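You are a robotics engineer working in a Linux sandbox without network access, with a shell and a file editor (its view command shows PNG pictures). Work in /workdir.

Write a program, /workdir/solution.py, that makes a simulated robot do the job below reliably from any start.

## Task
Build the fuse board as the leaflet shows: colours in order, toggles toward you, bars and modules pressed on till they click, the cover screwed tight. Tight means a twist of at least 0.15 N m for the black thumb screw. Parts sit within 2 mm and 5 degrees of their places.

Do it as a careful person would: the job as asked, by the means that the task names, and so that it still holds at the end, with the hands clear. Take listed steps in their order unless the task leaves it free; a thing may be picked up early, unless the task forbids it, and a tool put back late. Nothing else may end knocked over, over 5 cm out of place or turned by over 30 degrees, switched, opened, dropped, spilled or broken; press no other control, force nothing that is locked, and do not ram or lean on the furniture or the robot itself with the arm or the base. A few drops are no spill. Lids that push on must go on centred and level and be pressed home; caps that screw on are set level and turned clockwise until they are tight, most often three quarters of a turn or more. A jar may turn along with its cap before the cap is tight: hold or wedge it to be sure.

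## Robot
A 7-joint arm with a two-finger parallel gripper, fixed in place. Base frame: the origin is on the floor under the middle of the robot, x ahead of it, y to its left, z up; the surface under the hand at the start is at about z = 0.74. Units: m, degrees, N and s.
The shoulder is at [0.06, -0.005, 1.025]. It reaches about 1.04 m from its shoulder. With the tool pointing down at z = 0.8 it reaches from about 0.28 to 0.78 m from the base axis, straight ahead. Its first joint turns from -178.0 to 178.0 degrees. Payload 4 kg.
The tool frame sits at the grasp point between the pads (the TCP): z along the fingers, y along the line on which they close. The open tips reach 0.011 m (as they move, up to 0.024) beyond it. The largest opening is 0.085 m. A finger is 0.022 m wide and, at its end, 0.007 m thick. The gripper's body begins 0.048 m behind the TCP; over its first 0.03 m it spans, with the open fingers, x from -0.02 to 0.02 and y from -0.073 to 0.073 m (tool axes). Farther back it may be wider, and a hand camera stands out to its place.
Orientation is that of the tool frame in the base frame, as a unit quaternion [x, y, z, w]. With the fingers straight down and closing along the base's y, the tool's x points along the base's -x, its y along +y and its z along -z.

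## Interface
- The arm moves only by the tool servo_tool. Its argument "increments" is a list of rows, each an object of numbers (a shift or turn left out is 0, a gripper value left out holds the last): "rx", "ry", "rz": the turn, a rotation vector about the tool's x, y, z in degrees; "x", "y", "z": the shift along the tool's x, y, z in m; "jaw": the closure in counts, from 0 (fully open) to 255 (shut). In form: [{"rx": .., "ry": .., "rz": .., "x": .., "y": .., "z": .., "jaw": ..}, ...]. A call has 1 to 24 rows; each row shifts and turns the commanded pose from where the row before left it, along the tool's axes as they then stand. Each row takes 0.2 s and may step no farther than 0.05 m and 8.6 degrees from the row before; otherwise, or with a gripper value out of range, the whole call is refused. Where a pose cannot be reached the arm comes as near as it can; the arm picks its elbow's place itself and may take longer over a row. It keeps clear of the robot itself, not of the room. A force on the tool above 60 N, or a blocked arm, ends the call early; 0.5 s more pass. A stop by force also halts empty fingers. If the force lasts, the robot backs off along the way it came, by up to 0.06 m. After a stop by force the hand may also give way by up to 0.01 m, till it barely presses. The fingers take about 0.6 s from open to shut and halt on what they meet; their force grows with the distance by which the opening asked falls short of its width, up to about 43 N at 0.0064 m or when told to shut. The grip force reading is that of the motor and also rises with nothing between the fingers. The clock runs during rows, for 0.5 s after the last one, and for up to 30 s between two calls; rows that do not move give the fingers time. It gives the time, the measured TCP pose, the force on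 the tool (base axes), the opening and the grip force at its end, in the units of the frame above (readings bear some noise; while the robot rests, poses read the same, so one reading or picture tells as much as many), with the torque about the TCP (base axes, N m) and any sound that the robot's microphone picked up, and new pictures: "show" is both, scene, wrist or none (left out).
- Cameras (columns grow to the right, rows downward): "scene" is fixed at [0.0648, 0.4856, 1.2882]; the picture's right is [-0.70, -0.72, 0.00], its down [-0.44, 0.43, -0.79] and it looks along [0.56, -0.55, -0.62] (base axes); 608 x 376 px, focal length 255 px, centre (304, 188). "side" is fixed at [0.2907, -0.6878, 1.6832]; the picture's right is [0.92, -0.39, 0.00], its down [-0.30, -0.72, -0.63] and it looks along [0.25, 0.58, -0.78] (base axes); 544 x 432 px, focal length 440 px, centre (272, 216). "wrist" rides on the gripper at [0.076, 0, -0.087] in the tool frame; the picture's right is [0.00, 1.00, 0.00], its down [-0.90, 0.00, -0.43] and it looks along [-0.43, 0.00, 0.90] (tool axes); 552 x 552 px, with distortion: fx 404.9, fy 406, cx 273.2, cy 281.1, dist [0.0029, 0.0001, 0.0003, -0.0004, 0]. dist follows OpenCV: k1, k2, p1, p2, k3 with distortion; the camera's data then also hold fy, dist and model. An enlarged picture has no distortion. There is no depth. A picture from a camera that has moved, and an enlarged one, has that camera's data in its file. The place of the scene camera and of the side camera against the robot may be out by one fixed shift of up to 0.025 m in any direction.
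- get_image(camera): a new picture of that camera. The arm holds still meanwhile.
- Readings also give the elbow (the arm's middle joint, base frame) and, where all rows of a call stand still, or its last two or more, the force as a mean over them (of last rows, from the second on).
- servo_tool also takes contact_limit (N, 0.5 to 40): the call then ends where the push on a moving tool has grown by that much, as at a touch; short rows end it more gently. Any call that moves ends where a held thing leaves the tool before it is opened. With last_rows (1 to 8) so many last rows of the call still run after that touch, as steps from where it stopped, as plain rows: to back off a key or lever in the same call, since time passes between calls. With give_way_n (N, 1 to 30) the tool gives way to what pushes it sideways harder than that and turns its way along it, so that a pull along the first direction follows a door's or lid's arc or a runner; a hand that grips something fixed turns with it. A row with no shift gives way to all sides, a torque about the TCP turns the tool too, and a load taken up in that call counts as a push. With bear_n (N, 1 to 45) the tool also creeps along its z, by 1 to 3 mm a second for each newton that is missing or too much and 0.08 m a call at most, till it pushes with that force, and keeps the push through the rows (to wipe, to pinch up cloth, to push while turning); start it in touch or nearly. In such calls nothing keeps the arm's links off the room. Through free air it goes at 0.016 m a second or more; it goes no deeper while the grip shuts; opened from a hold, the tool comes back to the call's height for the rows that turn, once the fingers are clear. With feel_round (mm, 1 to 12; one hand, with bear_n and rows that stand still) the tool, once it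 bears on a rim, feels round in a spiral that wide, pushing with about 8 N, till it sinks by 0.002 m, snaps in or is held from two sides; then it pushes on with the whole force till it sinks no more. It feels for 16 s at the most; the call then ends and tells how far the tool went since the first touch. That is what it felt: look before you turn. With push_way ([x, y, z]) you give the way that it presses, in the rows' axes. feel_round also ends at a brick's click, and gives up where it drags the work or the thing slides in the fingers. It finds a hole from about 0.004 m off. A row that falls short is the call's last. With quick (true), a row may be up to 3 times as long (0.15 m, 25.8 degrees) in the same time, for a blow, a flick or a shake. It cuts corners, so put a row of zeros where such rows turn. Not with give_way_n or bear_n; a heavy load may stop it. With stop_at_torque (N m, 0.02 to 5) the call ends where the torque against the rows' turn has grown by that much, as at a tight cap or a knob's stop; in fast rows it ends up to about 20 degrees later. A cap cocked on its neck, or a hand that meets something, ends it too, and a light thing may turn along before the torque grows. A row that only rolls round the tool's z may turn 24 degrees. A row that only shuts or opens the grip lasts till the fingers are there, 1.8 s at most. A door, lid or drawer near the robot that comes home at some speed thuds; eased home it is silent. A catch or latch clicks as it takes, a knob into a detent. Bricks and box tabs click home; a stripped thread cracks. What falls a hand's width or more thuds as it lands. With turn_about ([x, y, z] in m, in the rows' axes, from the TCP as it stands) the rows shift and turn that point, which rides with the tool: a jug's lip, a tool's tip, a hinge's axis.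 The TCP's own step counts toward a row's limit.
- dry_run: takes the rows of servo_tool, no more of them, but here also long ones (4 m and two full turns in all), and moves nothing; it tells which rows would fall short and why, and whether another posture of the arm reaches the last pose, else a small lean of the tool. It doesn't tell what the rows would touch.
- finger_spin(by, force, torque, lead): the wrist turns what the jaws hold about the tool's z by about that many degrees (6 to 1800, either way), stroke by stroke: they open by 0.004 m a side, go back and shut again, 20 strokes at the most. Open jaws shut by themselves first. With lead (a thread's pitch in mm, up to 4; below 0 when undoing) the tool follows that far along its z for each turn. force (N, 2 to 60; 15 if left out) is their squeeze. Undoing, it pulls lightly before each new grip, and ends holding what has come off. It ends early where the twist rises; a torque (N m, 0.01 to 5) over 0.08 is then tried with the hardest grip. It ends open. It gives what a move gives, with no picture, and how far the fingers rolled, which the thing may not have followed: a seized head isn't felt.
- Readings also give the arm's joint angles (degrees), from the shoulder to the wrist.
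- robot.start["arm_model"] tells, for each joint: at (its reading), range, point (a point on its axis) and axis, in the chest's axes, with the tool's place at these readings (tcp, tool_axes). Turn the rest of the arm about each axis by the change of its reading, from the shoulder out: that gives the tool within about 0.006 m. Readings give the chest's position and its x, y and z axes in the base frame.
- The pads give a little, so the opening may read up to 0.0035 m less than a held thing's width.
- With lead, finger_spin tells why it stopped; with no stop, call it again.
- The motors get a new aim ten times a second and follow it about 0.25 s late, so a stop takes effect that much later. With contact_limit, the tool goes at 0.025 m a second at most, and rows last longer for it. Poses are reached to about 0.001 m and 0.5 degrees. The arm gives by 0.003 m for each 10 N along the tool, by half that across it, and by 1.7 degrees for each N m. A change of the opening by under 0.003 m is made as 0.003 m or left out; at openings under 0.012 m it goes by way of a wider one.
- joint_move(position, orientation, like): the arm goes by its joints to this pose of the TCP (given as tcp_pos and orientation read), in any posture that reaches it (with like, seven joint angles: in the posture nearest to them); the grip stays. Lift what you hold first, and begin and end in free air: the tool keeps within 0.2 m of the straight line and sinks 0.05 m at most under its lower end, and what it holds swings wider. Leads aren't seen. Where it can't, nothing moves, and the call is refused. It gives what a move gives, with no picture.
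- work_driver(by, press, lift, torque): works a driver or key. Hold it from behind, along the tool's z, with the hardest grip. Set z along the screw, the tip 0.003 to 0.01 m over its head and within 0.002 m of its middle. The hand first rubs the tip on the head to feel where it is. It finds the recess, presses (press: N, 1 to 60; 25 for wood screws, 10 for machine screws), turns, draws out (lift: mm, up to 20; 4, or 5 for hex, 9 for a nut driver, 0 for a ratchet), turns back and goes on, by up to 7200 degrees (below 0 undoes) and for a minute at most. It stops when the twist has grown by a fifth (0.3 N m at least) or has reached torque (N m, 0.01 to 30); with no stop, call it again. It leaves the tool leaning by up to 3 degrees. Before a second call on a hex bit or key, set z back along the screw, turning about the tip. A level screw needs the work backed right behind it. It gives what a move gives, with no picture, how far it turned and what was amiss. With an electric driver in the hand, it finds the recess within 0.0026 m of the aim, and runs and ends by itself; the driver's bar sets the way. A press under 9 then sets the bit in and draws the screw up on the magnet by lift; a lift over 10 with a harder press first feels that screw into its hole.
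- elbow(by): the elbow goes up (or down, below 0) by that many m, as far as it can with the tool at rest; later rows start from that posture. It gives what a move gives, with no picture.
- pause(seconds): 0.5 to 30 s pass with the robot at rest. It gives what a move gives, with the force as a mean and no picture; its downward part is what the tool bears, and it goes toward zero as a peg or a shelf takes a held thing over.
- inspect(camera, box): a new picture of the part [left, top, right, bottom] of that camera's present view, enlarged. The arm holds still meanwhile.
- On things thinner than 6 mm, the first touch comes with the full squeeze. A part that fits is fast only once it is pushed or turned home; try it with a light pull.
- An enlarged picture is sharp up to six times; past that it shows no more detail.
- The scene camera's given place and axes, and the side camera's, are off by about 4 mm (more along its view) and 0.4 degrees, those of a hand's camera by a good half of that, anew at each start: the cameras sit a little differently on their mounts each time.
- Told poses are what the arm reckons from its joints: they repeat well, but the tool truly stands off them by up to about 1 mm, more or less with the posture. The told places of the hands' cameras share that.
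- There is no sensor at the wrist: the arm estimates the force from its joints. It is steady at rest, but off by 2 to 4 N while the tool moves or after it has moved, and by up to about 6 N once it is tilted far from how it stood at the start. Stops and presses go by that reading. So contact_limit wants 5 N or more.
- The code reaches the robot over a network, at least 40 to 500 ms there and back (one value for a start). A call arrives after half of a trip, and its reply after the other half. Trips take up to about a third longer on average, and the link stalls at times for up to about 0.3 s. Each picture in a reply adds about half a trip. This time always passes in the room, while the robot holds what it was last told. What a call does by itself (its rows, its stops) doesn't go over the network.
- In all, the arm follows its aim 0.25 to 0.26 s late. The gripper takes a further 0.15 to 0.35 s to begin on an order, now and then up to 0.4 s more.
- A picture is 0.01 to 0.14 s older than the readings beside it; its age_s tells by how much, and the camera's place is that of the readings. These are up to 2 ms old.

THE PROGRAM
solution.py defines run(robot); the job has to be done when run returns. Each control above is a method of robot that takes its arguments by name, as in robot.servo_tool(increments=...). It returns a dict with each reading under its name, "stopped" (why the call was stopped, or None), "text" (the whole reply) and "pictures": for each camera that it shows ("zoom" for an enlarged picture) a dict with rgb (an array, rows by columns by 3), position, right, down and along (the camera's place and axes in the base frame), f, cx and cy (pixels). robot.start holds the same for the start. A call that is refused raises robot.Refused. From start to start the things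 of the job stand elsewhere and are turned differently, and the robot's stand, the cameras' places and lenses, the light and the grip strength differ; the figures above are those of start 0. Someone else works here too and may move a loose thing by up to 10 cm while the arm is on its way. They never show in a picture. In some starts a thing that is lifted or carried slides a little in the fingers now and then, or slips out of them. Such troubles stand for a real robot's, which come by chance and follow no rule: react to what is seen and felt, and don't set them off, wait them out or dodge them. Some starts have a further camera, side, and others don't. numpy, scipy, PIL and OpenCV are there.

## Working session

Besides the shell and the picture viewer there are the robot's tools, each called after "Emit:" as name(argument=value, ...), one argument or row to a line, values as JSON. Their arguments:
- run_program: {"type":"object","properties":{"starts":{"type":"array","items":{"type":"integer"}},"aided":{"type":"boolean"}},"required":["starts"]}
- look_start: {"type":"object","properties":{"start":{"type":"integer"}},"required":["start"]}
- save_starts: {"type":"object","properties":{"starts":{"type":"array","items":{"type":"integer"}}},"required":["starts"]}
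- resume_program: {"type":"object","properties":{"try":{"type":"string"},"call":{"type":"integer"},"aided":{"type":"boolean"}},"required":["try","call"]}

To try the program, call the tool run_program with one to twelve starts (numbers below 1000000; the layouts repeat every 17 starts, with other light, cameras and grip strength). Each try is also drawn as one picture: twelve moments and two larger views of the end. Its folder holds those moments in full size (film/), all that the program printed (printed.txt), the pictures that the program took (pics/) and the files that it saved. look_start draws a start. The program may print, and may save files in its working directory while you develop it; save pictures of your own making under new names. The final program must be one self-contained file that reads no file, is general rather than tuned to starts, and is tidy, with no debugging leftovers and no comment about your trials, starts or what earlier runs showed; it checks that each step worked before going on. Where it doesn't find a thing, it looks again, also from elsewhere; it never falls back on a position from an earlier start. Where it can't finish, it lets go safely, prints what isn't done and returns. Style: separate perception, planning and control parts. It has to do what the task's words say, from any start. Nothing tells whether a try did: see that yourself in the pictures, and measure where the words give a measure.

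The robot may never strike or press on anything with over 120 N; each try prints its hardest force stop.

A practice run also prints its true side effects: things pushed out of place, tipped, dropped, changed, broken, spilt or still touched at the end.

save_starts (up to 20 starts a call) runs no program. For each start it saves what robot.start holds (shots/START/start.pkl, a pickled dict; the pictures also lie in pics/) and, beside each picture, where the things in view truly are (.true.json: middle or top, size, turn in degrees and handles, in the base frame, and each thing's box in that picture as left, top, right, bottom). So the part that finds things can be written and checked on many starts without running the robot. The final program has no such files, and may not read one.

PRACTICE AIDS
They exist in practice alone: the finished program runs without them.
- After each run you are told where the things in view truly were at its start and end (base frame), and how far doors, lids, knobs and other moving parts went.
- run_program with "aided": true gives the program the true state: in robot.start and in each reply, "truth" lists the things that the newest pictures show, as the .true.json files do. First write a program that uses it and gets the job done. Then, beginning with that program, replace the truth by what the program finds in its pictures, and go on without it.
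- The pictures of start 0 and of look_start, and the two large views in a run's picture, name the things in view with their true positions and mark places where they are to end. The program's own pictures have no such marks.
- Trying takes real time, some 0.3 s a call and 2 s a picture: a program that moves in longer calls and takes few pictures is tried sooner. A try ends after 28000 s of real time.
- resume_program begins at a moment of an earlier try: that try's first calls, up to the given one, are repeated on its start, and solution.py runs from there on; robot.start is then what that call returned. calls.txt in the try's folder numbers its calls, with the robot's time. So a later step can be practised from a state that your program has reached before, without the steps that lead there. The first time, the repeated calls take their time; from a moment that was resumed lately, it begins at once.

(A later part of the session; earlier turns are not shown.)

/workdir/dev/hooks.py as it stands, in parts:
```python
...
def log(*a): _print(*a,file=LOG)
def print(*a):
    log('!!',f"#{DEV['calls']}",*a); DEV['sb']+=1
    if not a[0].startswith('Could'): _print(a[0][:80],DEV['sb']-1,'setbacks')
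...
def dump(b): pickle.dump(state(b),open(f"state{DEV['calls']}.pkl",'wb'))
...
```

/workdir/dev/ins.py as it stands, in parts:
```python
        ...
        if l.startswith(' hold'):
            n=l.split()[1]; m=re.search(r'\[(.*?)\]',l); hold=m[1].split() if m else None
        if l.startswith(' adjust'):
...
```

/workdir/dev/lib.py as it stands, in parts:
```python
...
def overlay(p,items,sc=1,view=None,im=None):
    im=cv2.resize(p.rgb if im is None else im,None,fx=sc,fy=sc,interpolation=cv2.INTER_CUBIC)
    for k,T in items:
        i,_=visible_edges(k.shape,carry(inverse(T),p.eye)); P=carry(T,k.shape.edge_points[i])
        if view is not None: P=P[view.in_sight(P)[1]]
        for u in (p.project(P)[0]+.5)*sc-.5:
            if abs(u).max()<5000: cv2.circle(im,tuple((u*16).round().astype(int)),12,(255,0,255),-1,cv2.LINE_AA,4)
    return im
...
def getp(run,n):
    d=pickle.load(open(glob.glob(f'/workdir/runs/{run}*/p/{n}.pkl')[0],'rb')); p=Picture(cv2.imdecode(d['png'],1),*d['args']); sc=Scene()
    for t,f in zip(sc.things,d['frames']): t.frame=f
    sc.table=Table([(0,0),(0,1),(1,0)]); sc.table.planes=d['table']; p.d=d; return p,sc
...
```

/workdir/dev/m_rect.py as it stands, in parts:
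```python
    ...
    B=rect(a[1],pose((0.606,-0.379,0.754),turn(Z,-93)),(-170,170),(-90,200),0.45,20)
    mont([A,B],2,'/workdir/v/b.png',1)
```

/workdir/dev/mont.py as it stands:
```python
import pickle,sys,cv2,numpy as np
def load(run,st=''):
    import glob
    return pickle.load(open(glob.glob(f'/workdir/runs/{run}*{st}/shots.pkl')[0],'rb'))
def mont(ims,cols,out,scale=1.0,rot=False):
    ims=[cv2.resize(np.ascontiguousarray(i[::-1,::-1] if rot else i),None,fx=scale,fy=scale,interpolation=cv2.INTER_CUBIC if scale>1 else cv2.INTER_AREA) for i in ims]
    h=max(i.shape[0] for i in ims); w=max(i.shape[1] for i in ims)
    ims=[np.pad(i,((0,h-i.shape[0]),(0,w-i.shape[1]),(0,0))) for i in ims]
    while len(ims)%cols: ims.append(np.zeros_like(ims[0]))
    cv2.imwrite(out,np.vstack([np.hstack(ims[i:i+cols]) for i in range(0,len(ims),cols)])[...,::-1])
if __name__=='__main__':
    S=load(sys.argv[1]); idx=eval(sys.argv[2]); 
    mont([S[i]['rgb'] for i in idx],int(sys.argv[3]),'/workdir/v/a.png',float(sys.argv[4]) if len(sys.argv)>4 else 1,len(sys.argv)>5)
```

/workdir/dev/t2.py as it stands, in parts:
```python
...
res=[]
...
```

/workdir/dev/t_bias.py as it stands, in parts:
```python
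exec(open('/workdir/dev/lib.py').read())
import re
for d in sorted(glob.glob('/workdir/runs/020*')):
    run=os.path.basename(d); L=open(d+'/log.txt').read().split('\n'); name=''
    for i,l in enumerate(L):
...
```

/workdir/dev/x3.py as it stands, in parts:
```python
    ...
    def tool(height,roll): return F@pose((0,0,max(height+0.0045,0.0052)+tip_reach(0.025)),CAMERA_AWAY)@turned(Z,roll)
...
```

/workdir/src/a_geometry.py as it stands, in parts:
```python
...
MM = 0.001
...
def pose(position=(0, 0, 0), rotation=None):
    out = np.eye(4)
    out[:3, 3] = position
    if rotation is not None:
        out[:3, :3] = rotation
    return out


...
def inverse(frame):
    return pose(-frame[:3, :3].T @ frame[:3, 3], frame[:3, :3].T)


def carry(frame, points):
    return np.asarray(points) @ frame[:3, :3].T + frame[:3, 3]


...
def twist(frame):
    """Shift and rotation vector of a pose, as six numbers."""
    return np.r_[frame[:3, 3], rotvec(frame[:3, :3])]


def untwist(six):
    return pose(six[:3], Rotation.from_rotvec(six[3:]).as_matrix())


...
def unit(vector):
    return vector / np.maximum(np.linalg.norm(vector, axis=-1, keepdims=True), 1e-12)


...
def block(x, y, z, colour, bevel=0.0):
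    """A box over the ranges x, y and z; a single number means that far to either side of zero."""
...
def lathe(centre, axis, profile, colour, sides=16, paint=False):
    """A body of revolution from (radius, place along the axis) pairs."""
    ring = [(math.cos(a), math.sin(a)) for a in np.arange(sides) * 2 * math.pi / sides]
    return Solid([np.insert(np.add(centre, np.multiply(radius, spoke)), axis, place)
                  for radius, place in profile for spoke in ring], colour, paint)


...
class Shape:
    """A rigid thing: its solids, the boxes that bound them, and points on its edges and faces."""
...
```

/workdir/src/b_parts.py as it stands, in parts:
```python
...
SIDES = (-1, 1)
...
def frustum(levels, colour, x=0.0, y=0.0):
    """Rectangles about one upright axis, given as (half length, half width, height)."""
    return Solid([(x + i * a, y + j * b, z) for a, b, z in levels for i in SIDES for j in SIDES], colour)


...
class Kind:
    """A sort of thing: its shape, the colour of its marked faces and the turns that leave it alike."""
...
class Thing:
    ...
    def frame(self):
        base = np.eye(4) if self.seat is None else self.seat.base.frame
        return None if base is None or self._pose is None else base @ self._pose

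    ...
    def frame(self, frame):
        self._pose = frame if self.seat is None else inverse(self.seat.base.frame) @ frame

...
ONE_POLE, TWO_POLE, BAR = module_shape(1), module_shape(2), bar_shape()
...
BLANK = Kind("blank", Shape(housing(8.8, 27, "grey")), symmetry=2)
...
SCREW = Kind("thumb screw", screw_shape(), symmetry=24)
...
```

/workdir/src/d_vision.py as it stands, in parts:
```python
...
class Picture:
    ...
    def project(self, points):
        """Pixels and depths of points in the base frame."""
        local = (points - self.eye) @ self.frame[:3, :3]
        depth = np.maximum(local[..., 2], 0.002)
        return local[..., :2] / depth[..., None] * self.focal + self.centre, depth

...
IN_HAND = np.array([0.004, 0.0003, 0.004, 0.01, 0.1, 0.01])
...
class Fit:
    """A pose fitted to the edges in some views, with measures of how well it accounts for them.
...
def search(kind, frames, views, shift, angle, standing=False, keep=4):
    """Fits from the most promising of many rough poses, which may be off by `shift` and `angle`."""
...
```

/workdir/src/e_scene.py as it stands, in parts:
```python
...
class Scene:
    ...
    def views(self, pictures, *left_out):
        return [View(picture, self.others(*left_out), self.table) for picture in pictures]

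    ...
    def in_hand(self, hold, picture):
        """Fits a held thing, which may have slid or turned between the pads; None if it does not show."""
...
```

View /workdir/v/a.png

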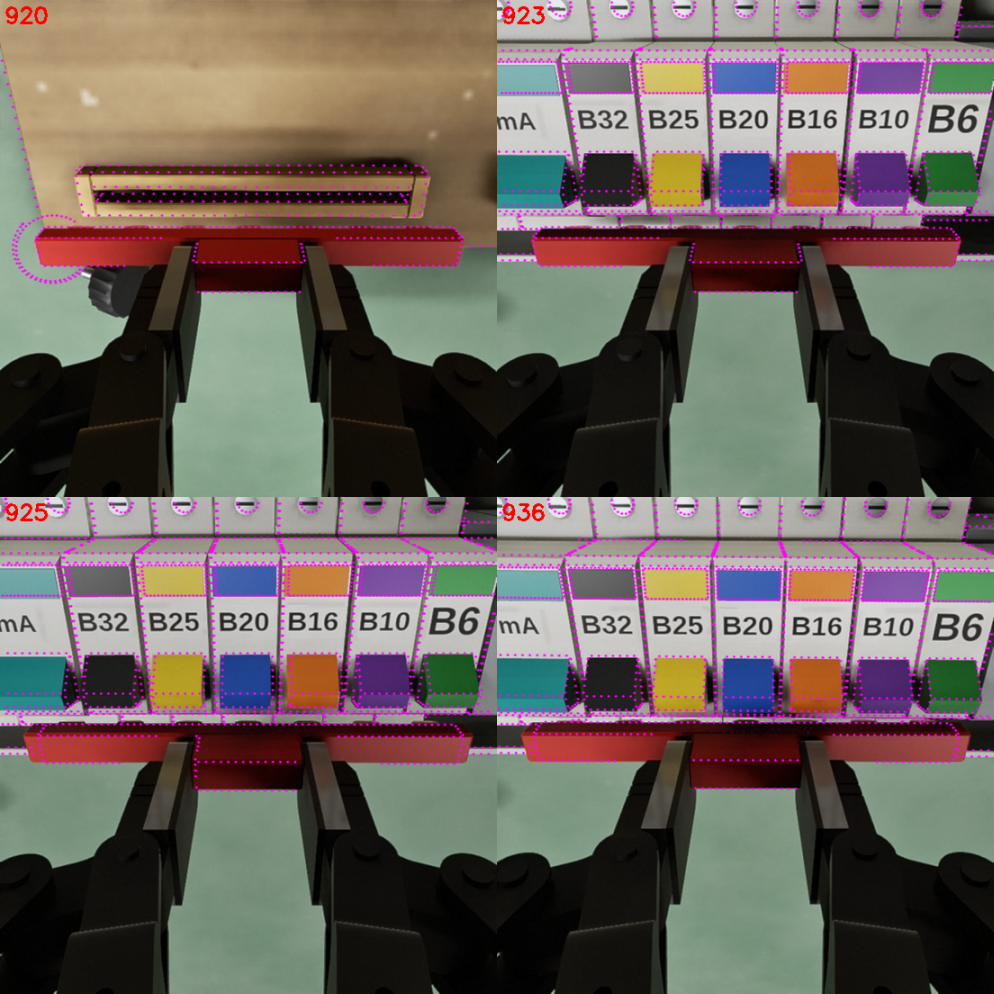

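```bash
cd /workdir && cat > dev/t_hold.py <<'E'
exec(open('/workdir/dev/lib.py').read())
import re
def six(T): t=twist(T); return np.r_[t[:3]*1000,np.degrees(t[3:])].round(1)
cases=[]
for d in sorted(glob.glob('/workdir/runs/020*')):
    run=os.path.basename(d)
    for l in open(d+'/log.txt'):
        if l.startswith(' hold ') and '[' in l:
            n=int(l.split()[1]); v=np.array(re.search(r'\[(.*?)\]',l)[1].split(),float)
            if np.linalg.norm(v[:3])>2.0 or abs(v[4])>4: cases.append((run,n,v,l.split(']')[1].strip()))
        elif l.startswith(' hold ') and 'None' in l: cases.append((run,int(l.split()[1]),None,''))
ims=[]
for run,n,v,s in cases:
    p,sc=getp(run,n); hi,hf,hw=p.d['hold']; th=sc.things[hi]
    bad=abs(hf[:3,:3]@hf[:3,:3].T-np.eye(3)).max()
    for t in sc.things:
        if t.frame is not None: t.frame=untwist(twist(t.frame))
    kind=th.kind; views=sc.views([p],th); pads=p.tool@pose((0,0,0.01))
    f0=Fit(kind,p.tool@hf,views,IN_HAND,pads)
    class H: pass
    h=H(); h.thing=th; h.frame=hf
    f=sc.in_hand(h,p)
    print(run[-2:],n,kind.name[:10],'unmoved',six(inverse(p.tool)@f0.frame@inverse(hf))[[0,2,4]],f'{f0.score:.2f} s{f0.support:.2f}','best',f and (six(inverse(p.tool)@f.frame@inverse(hf))[[0,2,4]],f'{f.score:.2f} s{f.support:.2f}'))
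    im=overlay(p,[(kind,(f or f0).frame)],1,views[0]); cv2.putText(im,f'{run[-2:]}:{n}',(5,45),0,1.6,(255,0,0),3); ims.append(im)
pickle.dump(cases,open('/tmp/holdcases.pkl','wb'))
mont(ims[:20],5,'/workdir/v/a.png',0.55); mont(ims[20:40],5,'/workdir/v/b.png',0.55)
E
python dev/t_hold.py
```

```text
53 149 green bar unmoved [-1.6  0.8  6.3] 1.07 s0.21 best (array([-5.4, -4.8,  5. ]), '2.62 s0.47')
53 205 green bar unmoved [ 1.4  0.3 -4.3] 1.57 s0.27 best (array([-1.5, -5.6, -0.9]), '3.07 s0.64')
53 243 green bar unmoved [ 0.8  0.5 -1.5] 1.17 s0.19 best (array([-2.1, -5.1,  0. ]), '3.00 s0.62')
53 280 green bar unmoved [ 0.6 -1.1  2.9] 1.40 s0.18 best (array([-1. , -5.5, -0.9]), '3.06 s0.62')
53 328 green bar unmoved [ 1.1 -0.3  0. ] 1.41 s0.17 best (array([-0.7, -4.6, -1. ]), '3.05 s0.63')
58 707 blank unmoved [-1.6  1.1  1. ] 2.49 s0.57 best (array([-1.6,  1.2,  1. ]), '2.50 s0.58')
58 759 blank unmoved [ 0.  -0.1  0. ] 2.41 s0.58 best (array([-2. ,  1.5,  1.3]), '2.44 s0.60')
58 784 comb unmoved [ 3.3 -0.3 -3.5] 3.05 s0.57 best (array([ 3.2, -0.2, -3.5]), '3.06 s0.58')
61 221 green bar unmoved [ 0.7 -1.3  2.5] 2.54 s0.49 best (array([ 0.7,  0.1, -9. ]), '3.03 s0.62')
61 369 red isolat unmoved [-0.1 -0.3  0.2] 2.53 s0.76 best (array([ 0.8, -1.6, -5.4]), '2.79 s0.75')
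61 769 blank unmoved [-3.   1.8  1.5] 2.76 s0.59 best (array([-3. ,  1.8,  1.5]), '2.82 s0.62')
61 823 blank unmoved [-2.1  3.8 -1.2] 2.96 s0.63 best (array([-2.1,  3.7, -1.2]), '2.96 s0.63')
61 843 blank unmoved [-3.9  1.6  1.5] 2.85 s0.63 best (array([-3.9,  1.6,  1.5]), '2.88 s0.64')
61 923 comb unmoved [ 1.4 -1.1 -2.5] 2.84 s0.51 best (array([-4.6,  5.6,  2.2]), '2.99 s0.61')
61 936 comb unmoved [ 1.7 -1.5 -1.3] 2.92 s0.59 best (array([ 1.5, -1.4, -1.2]), '2.93 s0.59')
62 150 green bar unmoved [1.8 0.5 0.3] 3.17 s0.66 best (array([2. , 0.4, 0. ]), '3.18 s0.66')
62 240 cable entr unmoved [-0.7  3.3  1.1] 3.12 s0.74 best (array([-0.6,  3.3,  1.1]), '3.13 s0.74')
62 265 cable entr unmoved [-1.9  1.4  2.1] 2.83 s0.56 best (array([-1.9,  1.4,  2.1]), '2.83 s0.56')
62 342 red isolat unmoved [-0.9  0.3  4.2] 3.12 s0.76 best (array([-0.9,  0.3,  4.2]), '3.12 s0.76')
62 394 teal leaka unmoved [-0.3  2.5 -0.5] 3.16 s0.77 best (array([-0.3,  2.5, -0.5]), '3.16 s0.77')
62 446 black brea unmoved [-0.2  3.   0.7] 2.75 s0.69 best (array([-0.2,  3. ,  0.7]), '2.75 s0.69')
62 569 purple bre unmoved [-3.   3.8  5.5] 1.86 s0.40 best (array([-0.5,  6.8,  1.7]), '2.77 s0.69')
62 700 green brea unmoved [ 0.5  6.4 -0.8] 2.62 s0.63 best (array([ 0.5,  6.4, -0.8]), '2.62 s0.63')
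62 725 green brea unmoved [-2.  -0.7 -0.1] 2.92 s0.67 best (array([-2.1, -0.7, -0.1]), '2.92 s0.67')
62 779 green brea unmoved [ 2.6  1.  -0.1] 2.03 s0.37 best (array([0.6, 3.2, 4.1]), '2.93 s0.74')
62 885 blank unmoved [-1.7  3.4 -1.1] 2.86 s0.59 best (array([-0.9,  1.8, -0.5]), '2.94 s0.63')
62 925 blank unmoved [-1.1  1.8 -0.4] 3.11 s0.63 best (array([-1.1,  1.8, -0.4]), '3.11 s0.63')
62 944 blank unmoved [-3.2  2.6  2. ] 2.68 s0.64 best (array([-3.1,  2.6,  2. ]), '2.70 s0.65')
62 946 blank unmoved [ 1.3 -1.5 -0.6] 2.65 s0.63 best (array([ 1.3, -1.5, -0.6]), '2.65 s0.63')
62 974 comb unmoved [-3.7  7.3 -4.8] 2.86 s0.65 best (array([-3.7,  7.4, -4.8]), '2.87 s0.65')
62 978 comb unmoved [-3.4  0.7  4.9] 2.82 s0.65 best (array([-3.4,  0.8,  4.8]), '2.84 s0.66')
62 1085 thumb scre unmoved [ 1.  -2.2 -1.9] 2.80 s0.57 best (array([ 1. , -2.1, -2. ]), '2.80 s0.57')
62 1136 thumb scre unmoved [ 1.  -2.   0.9] 2.44 s0.45 best (array([-4.1,  4.8,  4.8]), '2.50 s0.50')
62 1139 thumb scre unmoved [-0.2 -0.   0.3] 2.59 s0.50 best (array([-1.9, -3.5,  5.1]), '2.67 s0.50')
62 1142 thumb scre unmoved [ 0.2 -2.8  4.6] 2.65 s0.48 best (array([ 0.2, -2.8,  4.6]), '2.65 s0.48')
62 1195 thumb scre unmoved [ 1.5 -3.9 -6.9] 2.57 s0.44 best (array([-5.7,  3.5,  3.7]), '2.64 s0.47')
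64 519 blue break unmoved [-0.5  4.5  1.1] 2.56 s0.66 best (array([-0.5,  4.6,  1.1]), '2.57 s0.66')
64 647 blank unmoved [-2.3  2.9  1. ] 2.74 s0.63 best (array([-2.3,  3. ,  1.1]), '2.75 s0.63')
64 704 blank unmoved [ 1.7 -1.2 -0.1] 2.98 s0.61 best (array([ 1.7, -1.2, -0.1]), '2.98 s0.61')
64 776 blank unmoved [-3.   2.5  1.7] 3.17 s0.68 best (array([-3. ,  2.5,  1.7]), '3.17 s0.68')
64 830 blank unmoved [-2.8  2.4  1.6] 2.99 s0.60 best (array([-2.8,  2.4,  1.6]), '2.99 s0.60')
66 186 cable entr unmoved [ 0.2 -0.3 -0.1] 3.02 s0.66 best (array([-3.5,  2.6, 10.1]), '3.31 s0.80')
66 189 cable entr unmoved [ 0.1 -0.3  0.4] 2.91 s0.58 best (array([ 3. , -1.7, -7.8]), '3.12 s0.68')
66 237 cable entr unmoved [-1.   0.1  0.1] 2.78 s0.62 best (array([-6.5,  5.9, 12.8]), '3.03 s0.76')
66 617 blank unmoved [-2.  -0.5  1.8] 3.17 s0.64 best (array([-2. , -0.5,  1.8]), '3.18 s0.64')
66 640 blank unmoved [-2.   3.8 -1.2] 3.04 s0.67 best (array([-2. ,  3.9, -1.2]), '3.04 s0.67')
66 845 blank unmoved [-1.9  1.6  1.4] 3.05 s0.63 best (array([-1.9,  1.6,  1.4]), '3.16 s0.68')
```

View /workdir/v/b.png

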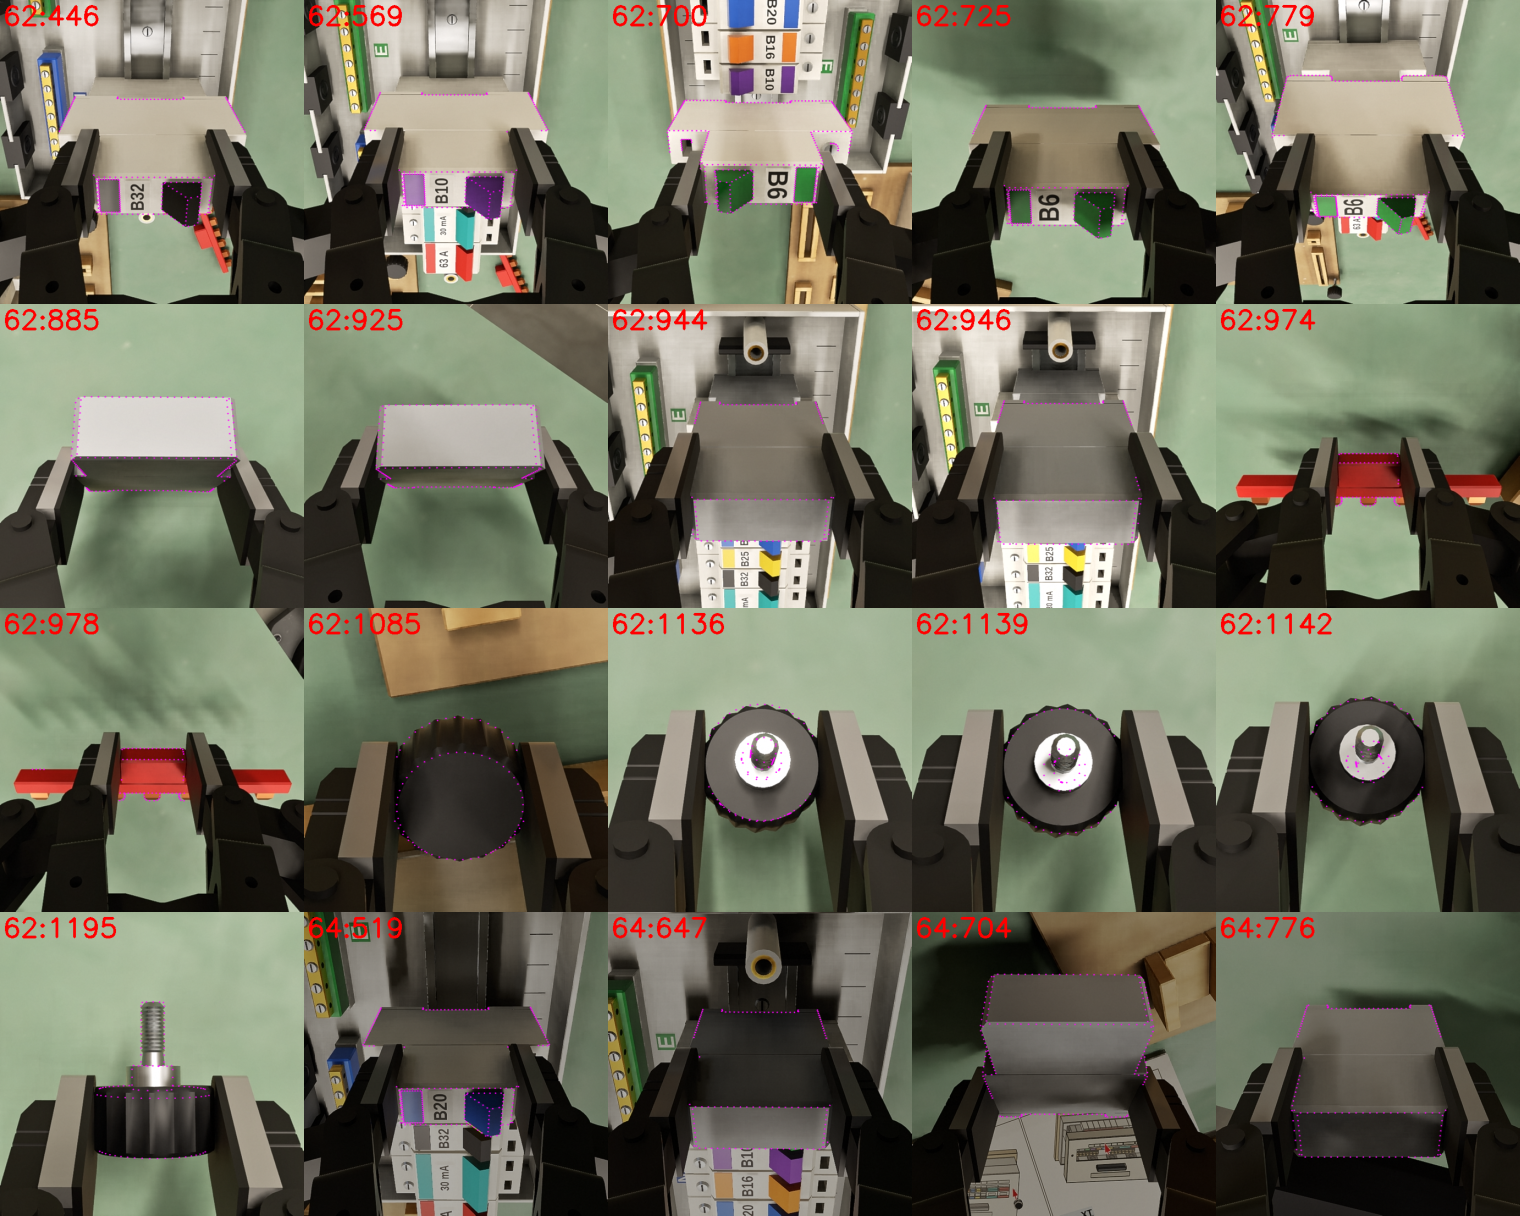

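```bash
cd /workdir && cat > dev/t_b.py <<'E'
exec(open('/workdir/dev/lib.py').read())
ims=[]
for run,n in (('020_start62',944),('020_start64',647),('020_start64',776),('020_start61',823)):
    p,sc=getp(run,n); hi,hf,hw=p.d['hold']; th=sc.things[hi]
    im=overlay(p,[(th.kind,p.tool@hf)],2,sc.views([p],th)[0],im=cv2.LUT(p.rgb,(255*(np.arange(256)/255)**.6).astype(np.uint8)))
    ims.append(im[280:950,220:890])
mont(ims,2,'/workdir/v/a.png',0.9)
E
python dev/t_b.py; cat dev/mfit.py | head -60
```

```text
import sys; sys.path.insert(0,'/workdir/dev')
exec(open('/workdir/src/a_geometry.py').read())
from mont import load,mont
from scipy.optimize import least_squares
np.set_printoptions(precision=2,suppress=True,linewidth=160)
class V:
    def __init__(s,p):
        s.rgb=p['rgb']; s.img=cv2.GaussianBlur(p['rgb'].astype(np.float32),(0,0),0.7)
        r,d,a=p['right'],p['down'],p['along']; U,_,W=np.linalg.svd(np.c_[r,d,a])
        s.told=pose(p['position'],U@W); s.f=np.array([p['f'],p.get('fy',p['f'])]); s.c=np.array([p['cx'],p['cy']])-0.5
        s.frame=s.told.copy(); s.p=p
    def proj(s,P,frame=None):
        q=carry(inverse(s.frame if frame is None else frame),P); return q[:,:2]/q[:,2:]*s.f+s.c
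def visible(v,sh,T,occ=()):
    eye=carry(inverse(T),v.frame[:3,3]); P=sh.edge_points
    fac=np.einsum('nki,ni->nk',sh.edge_normals,unit(eye-P))
    ok=np.where(sh.edge_sharp,fac.max(1)>0.05,(fac[:,0]*fac[:,1]<0))
    uv=v.proj(carry(T,P)); ok&=((uv>8)&(uv<543)).all(1)
    i=np.nonzero(ok)[0]; i=i[~sh.hides(eye,P[i])]
    for s2,T2 in occ:
        i=i[~s2.hides(carry(inverse(T2),v.frame[:3,3]),carry(inverse(T2)@T,P[i]))]
    return i
def measure(v,sh,T,i,L):
    uv=v.proj(carry(T,sh.edge_points[i])); t=v.proj(carry(T,sh.edge_points[i]+1e-4*sh.edge_along[i]))-uv; t=unit(t); n=t[:,::-1]*[1,-1]
    s=np.arange(-L-2,L+3.)
    prof=0
    for k in (-2,-1,0,1,2):
        m=(uv[:,None]+k*t[:,None]+s[None,:,None]*n[:,None]).astype(np.float32)
        prof=prof+cv2.remap(v.img,m[...,0],m[...,1],cv2.INTER_LINEAR,borderMode=cv2.BORDER_REPLICATE)/5
    g=np.linalg.norm(prof[:,2:]-prof[:,:-2],axis=2)/2
    a,b,c=g[:,:-2],g[:,1:-1],g[:,2:]
    pk=(b>a)&(b>=c)&(b>2.5)
    pos=s[2:-2]+np.where(pk,0.5*(a-c)/np.minimum(a-2*b+c,-1e-6),0)
    w=np.where(pk,b/(b+10)*np.exp(-0.5*(pos/(0.7*L))**2),0); k=w.argmax(1); r=np.arange(len(k))
    return uv+n*pos[r,k][:,None],n,np.where(w[r,k]>0,b[r,k]/(b[r,k]+6),0)
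def draw(v,items,sc=2,occ=()):
    im=cv2.resize(v.rgb,None,fx=sc,fy=sc,interpolation=cv2.INTER_CUBIC)
    im=(255*(im/255.)**0.75).astype(np.uint8)
    for sh,T in items:
        i=visible(v,sh,T,occ)
        for u in (v.proj(carry(T,sh.edge_points[i]))+0.5)*sc-0.5: cv2.circle(im,tuple((u*16).round().astype(int)),14,(255,0,255),-1,cv2.LINE_AA,4)
    return im
def fit(build,par,free,groups,spacing=1.5*MM,Ls=(14,8,5,3,3),he=None,fit_he=False,vshift=0.7*MM,verbose=True):
    """groups: list of [T, [views], occ]"""
    par=dict(par); he=np.zeros(6) if he is None else he.copy()
    allv=[]
    for g in groups:
        for v in g[1]:
            if v not in allv: allv.append(v)
    vs=np.zeros((len(allv),6))
    def fr(v,he,vs): return untwist(vs[allv.index(v)]*[1,1,1,0,0,0])@v.told@untwist(he)@untwist(vs[allv.index(v)]*[0,0,0,1,1,1])
    for L in Ls:
        sol=build(par); sh=Shape(sol,spacing)
        def pts(sol):
            C=[s.corners for s in sol]; off=np.cumsum([0]+[len(c) for c in C]); C=np.vstack(C)
            i=off[sh.edge_owner]+sh.edge_source[:,0].astype(int); j=off[sh.edge_owner]+sh.edge_source[:,1].astype(int)
            return C[i]+(C[j]-C[i])*sh.edge_source[:,2:]
        P0=pts(sol); fr_=free if L<=8 else []
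        D=np.array([(pts(build({**par,k:par[k]+0.01}))-P0)/0.01 for k in fr_]).reshape(len(fr_),len(P0),3)
        M=[]
```

View /workdir/v/a.png

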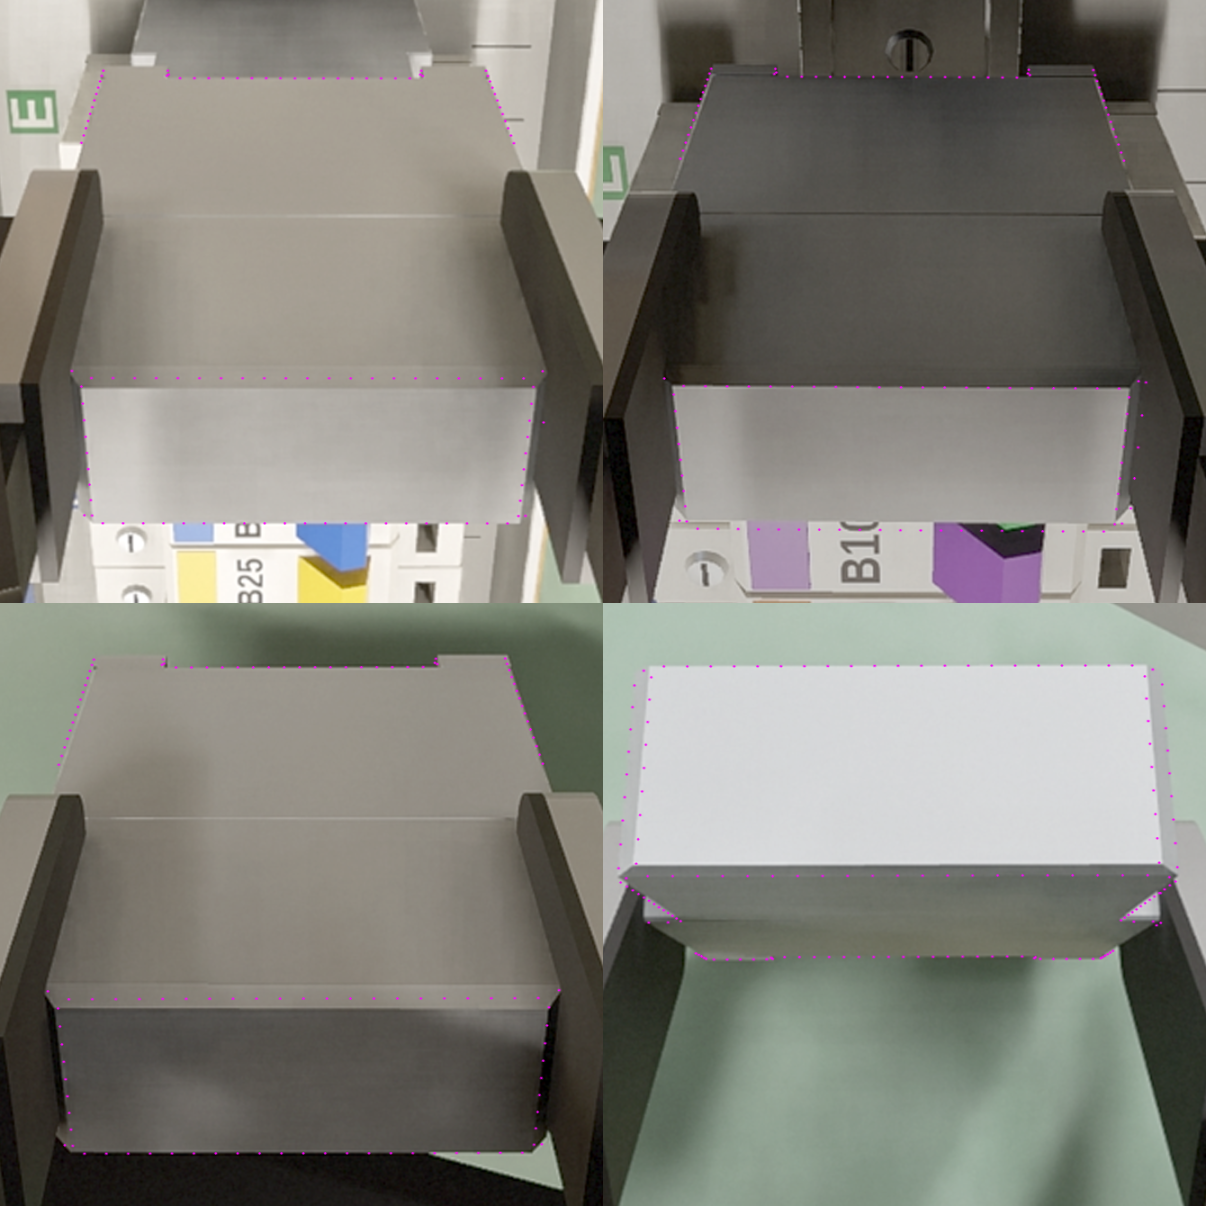

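```bash
cd /workdir && cat > dev/t_b.py <<'E'
exec(open('/workdir/dev/lib.py').read())
ims=[]
for run,n in (('020_start58',398),('020_start61',415),('020_start66',186),('020_start66',237),('020_start62',1085),('020_start62',1195)):
    p,sc=getp(run,n); hi,hf,hw=p.d['hold']; th=sc.things[hi]
    im=overlay(p,[(th.kind,p.tool@hf)],2,sc.views([p],th)[0],im=cv2.LUT(p.rgb,(255*(np.arange(256)/255)**.55).astype(np.uint8)))
    c=(p.project(carry(p.tool@hf,th.shape.middle))[0]*2).astype(int); h=int(min(330,p.focal*2*th.shape.radius/0.14)); c=np.clip(c,h,1104-h)
    ims.append(cv2.resize(im[c[1]-h:c[1]+h,c[0]-h:c[0]+h],(600,600),interpolation=cv2.INTER_CUBIC))
mont(ims,3,'/workdir/v/a.png',0.85)
E
python dev/t_b.py
```

```text
(no output)
```

View /workdir/v/a.png

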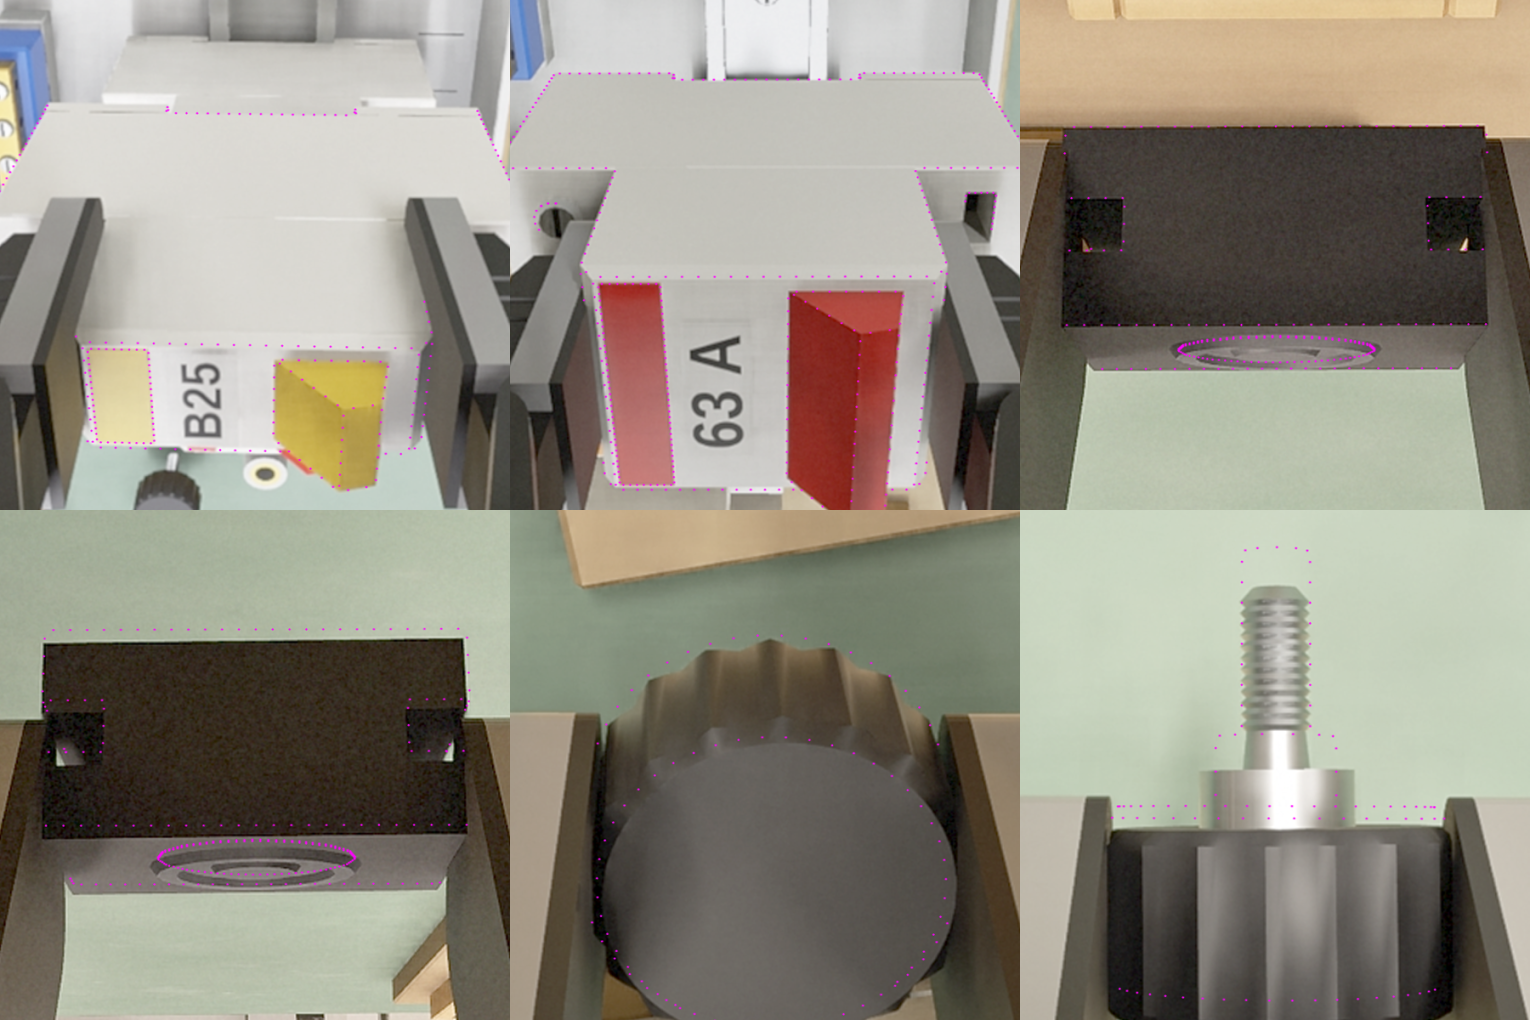

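```bash
cd /workdir && cat > dev/t_dim.py <<'E'
exec(open('/workdir/dev/lib.py').read())
import re
def holds(pattern,most=40):
    out=[]
    for d in sorted(glob.glob('/workdir/runs/019*')+glob.glob('/workdir/runs/020*')):
        run=os.path.basename(d); name=None
        for l in open(d+'/log.txt'):
            if l.startswith(' pick '): name=l
            if l.startswith(' hold ') and '[' in l and name:
                if re.search(pattern,name): out.append((run,int(l.split()[1])))
                name=None
    out=out[::max(1,len(out)//most)][:most]; res=[]
    for run,n in out:
        p,sc=getp(run,n); hi,hf,hw=p.d['hold']; th=sc.things[hi]
        for t in sc.things:
            if t.frame is not None: t.frame=untwist(twist(t.frame))
        res.append((p,th.kind,untwist(twist(hf)),sc.views([p],th)))
    return res
def trial(label,shape,data):
    S=[];D=[]
    for p,k,hf,views in data:
        kind=Kind(k.name,shape,k.colour,len(k.symmetries)); pads=p.tool@pose((0,0,0.01)); g=p.tool@hf
        f=Fit(kind,g,views,IN_HAND,pads); m=carry(g,shape.middle); los=unit(m-p.eye)
        S.append(f.support); D.append((carry(f.frame,shape.middle)-m)@los*1000)
    print(label,f'sup {np.mean(S):.3f} los mean {np.mean(D):.2f} med {np.median(D):.2f} sd {np.std(D):.2f}',flush=True)
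def housing2(hw,hl,colour,cx,cy,cz):
    foot, middle = (hl - 17.9) / 2, (hl + 17.9) / 2
    return [block(hw, hl, (6, 42), colour), frustum([(hw,22.5,42),(hw,22.5,70-cz),(hw-cx,22.5-cy,70)],colour)] + [
        frustum([(hw - 1.2, foot - 1.8, 0), (hw, foot, 2.7), (hw, foot, 6)], colour, y=s * middle) for s in SIDES]
if __name__=='__main__' and sys.argv[1]=='blank':
    data=holds('blank',30); print(len(data))
    trial('old',BLANK.shape,data)
    for c in (1,1.25,1.5,1.8): trial(c,Shape(housing2(8.8,27,'grey',c,c,c)),data)
    for hl in (26.5,27.5): trial(('hl',hl),Shape(housing2(8.8,hl,'grey',1.5,1.5,1.5)),data)
    data=holds('breaker',30); print(len(data)); trial('old',ONE_POLE,data)
    for c in (0.8,1,1.25,1.5):
        trial(c,Shape(housing2(8.8,41,'white',c,c,c)+ONE_POLE.solids[4:]),data)
if __name__=='__main__' and sys.argv[1]=='screw':
    data=holds('screw',30); print(len(data)); trial('old',SCREW.shape,data)
    def sc(rt=11.5,rc=4.3,R=12.7,zt=15.7,rb=11.3,zc=5,L=13.3):
        return Shape([lathe((0, 0), 2, [(rb, zc), (R, zc+.8), (R, zt), (rt, 17.5)], "black", sides=24),
                  lathe((0, 0), 2, [(rc, 0), (rc, zc)], "steel", sides=12),
                  lathe((0, 0), 2, [(2.45, 0), (2.45, -L)], "steel", sides=10)], 1.5 * MM)
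    for kw in (dict(rc=5.5),dict(rc=5.5,rt=11.2),dict(rc=5.5,rt=11.8),dict(rc=5.5,R=12.4),dict(rc=5.5,R=13),dict(rc=5.2),dict(rc=5.8),dict(rc=5.5,zt=16.5),dict(rc=5.5,zc=4.3)): trial(kw,sc(**kw),data)
E
python dev/t_dim.py blank & python dev/t_dim.py screw > /tmp/s.txt; wait; cat /tmp/s.txt
```

```text
30
old sup 0.656 los mean 0.66 med 0.26 sd 1.50
1 sup 0.591 los mean 0.37 med 0.10 sd 1.21
1.25 sup 0.607 los mean 0.40 med 0.26 sd 1.37
1.5 sup 0.613 los mean 0.14 med 0.12 sd 1.26
1.8 sup 0.590 los mean -0.01 med -0.02 sd 0.93
('hl', 26.5) sup 0.568 los mean -0.89 med -1.03 sd 1.72
('hl', 27.5) sup 0.584 los mean 0.75 med 1.01 sd 1.23
30
old sup 0.687 los mean 0.11 med 0.10 sd 0.49
0.8 sup 0.693 los mean 0.11 med 0.01 sd 0.70
1 sup 0.662 los mean 0.06 med -0.02 sd 0.69
1.25 sup 0.637 los mean 0.11 med 0.05 sd 0.68
1.5 sup 0.649 los mean 0.22 med 0.15 sd 0.74
18
old sup 0.561 los mean -0.34 med -0.44 sd 1.41
{'rc': 5.5} sup 0.576 los mean -0.12 med -0.11 sd 1.65
{'rc': 5.5, 'rt': 11.2} sup 0.541 los mean -0.83 med -1.45 sd 2.07
{'rc': 5.5, 'rt': 11.8} sup 0.543 los mean 0.67 med 0.51 sd 1.64
{'rc': 5.5, 'R': 12.4} sup 0.546 los mean -0.95 med -1.39 sd 1.90
{'rc': 5.5, 'R': 13} sup 0.548 los mean 0.98 med 0.78 sd 1.17
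{'rc': 5.2} sup 0.564 los mean -0.29 med -0.44 sd 1.44
{'rc': 5.8} sup 0.575 los mean 0.32 med 0.08 sd 2.12
{'rc': 5.5, 'zt': 16.5} sup 0.497 los mean 1.16 med 1.01 sd 1.33
{'rc': 5.5, 'zc': 4.3} sup 0.576 los mean 0.55 med 0.50 sd 1.45
```

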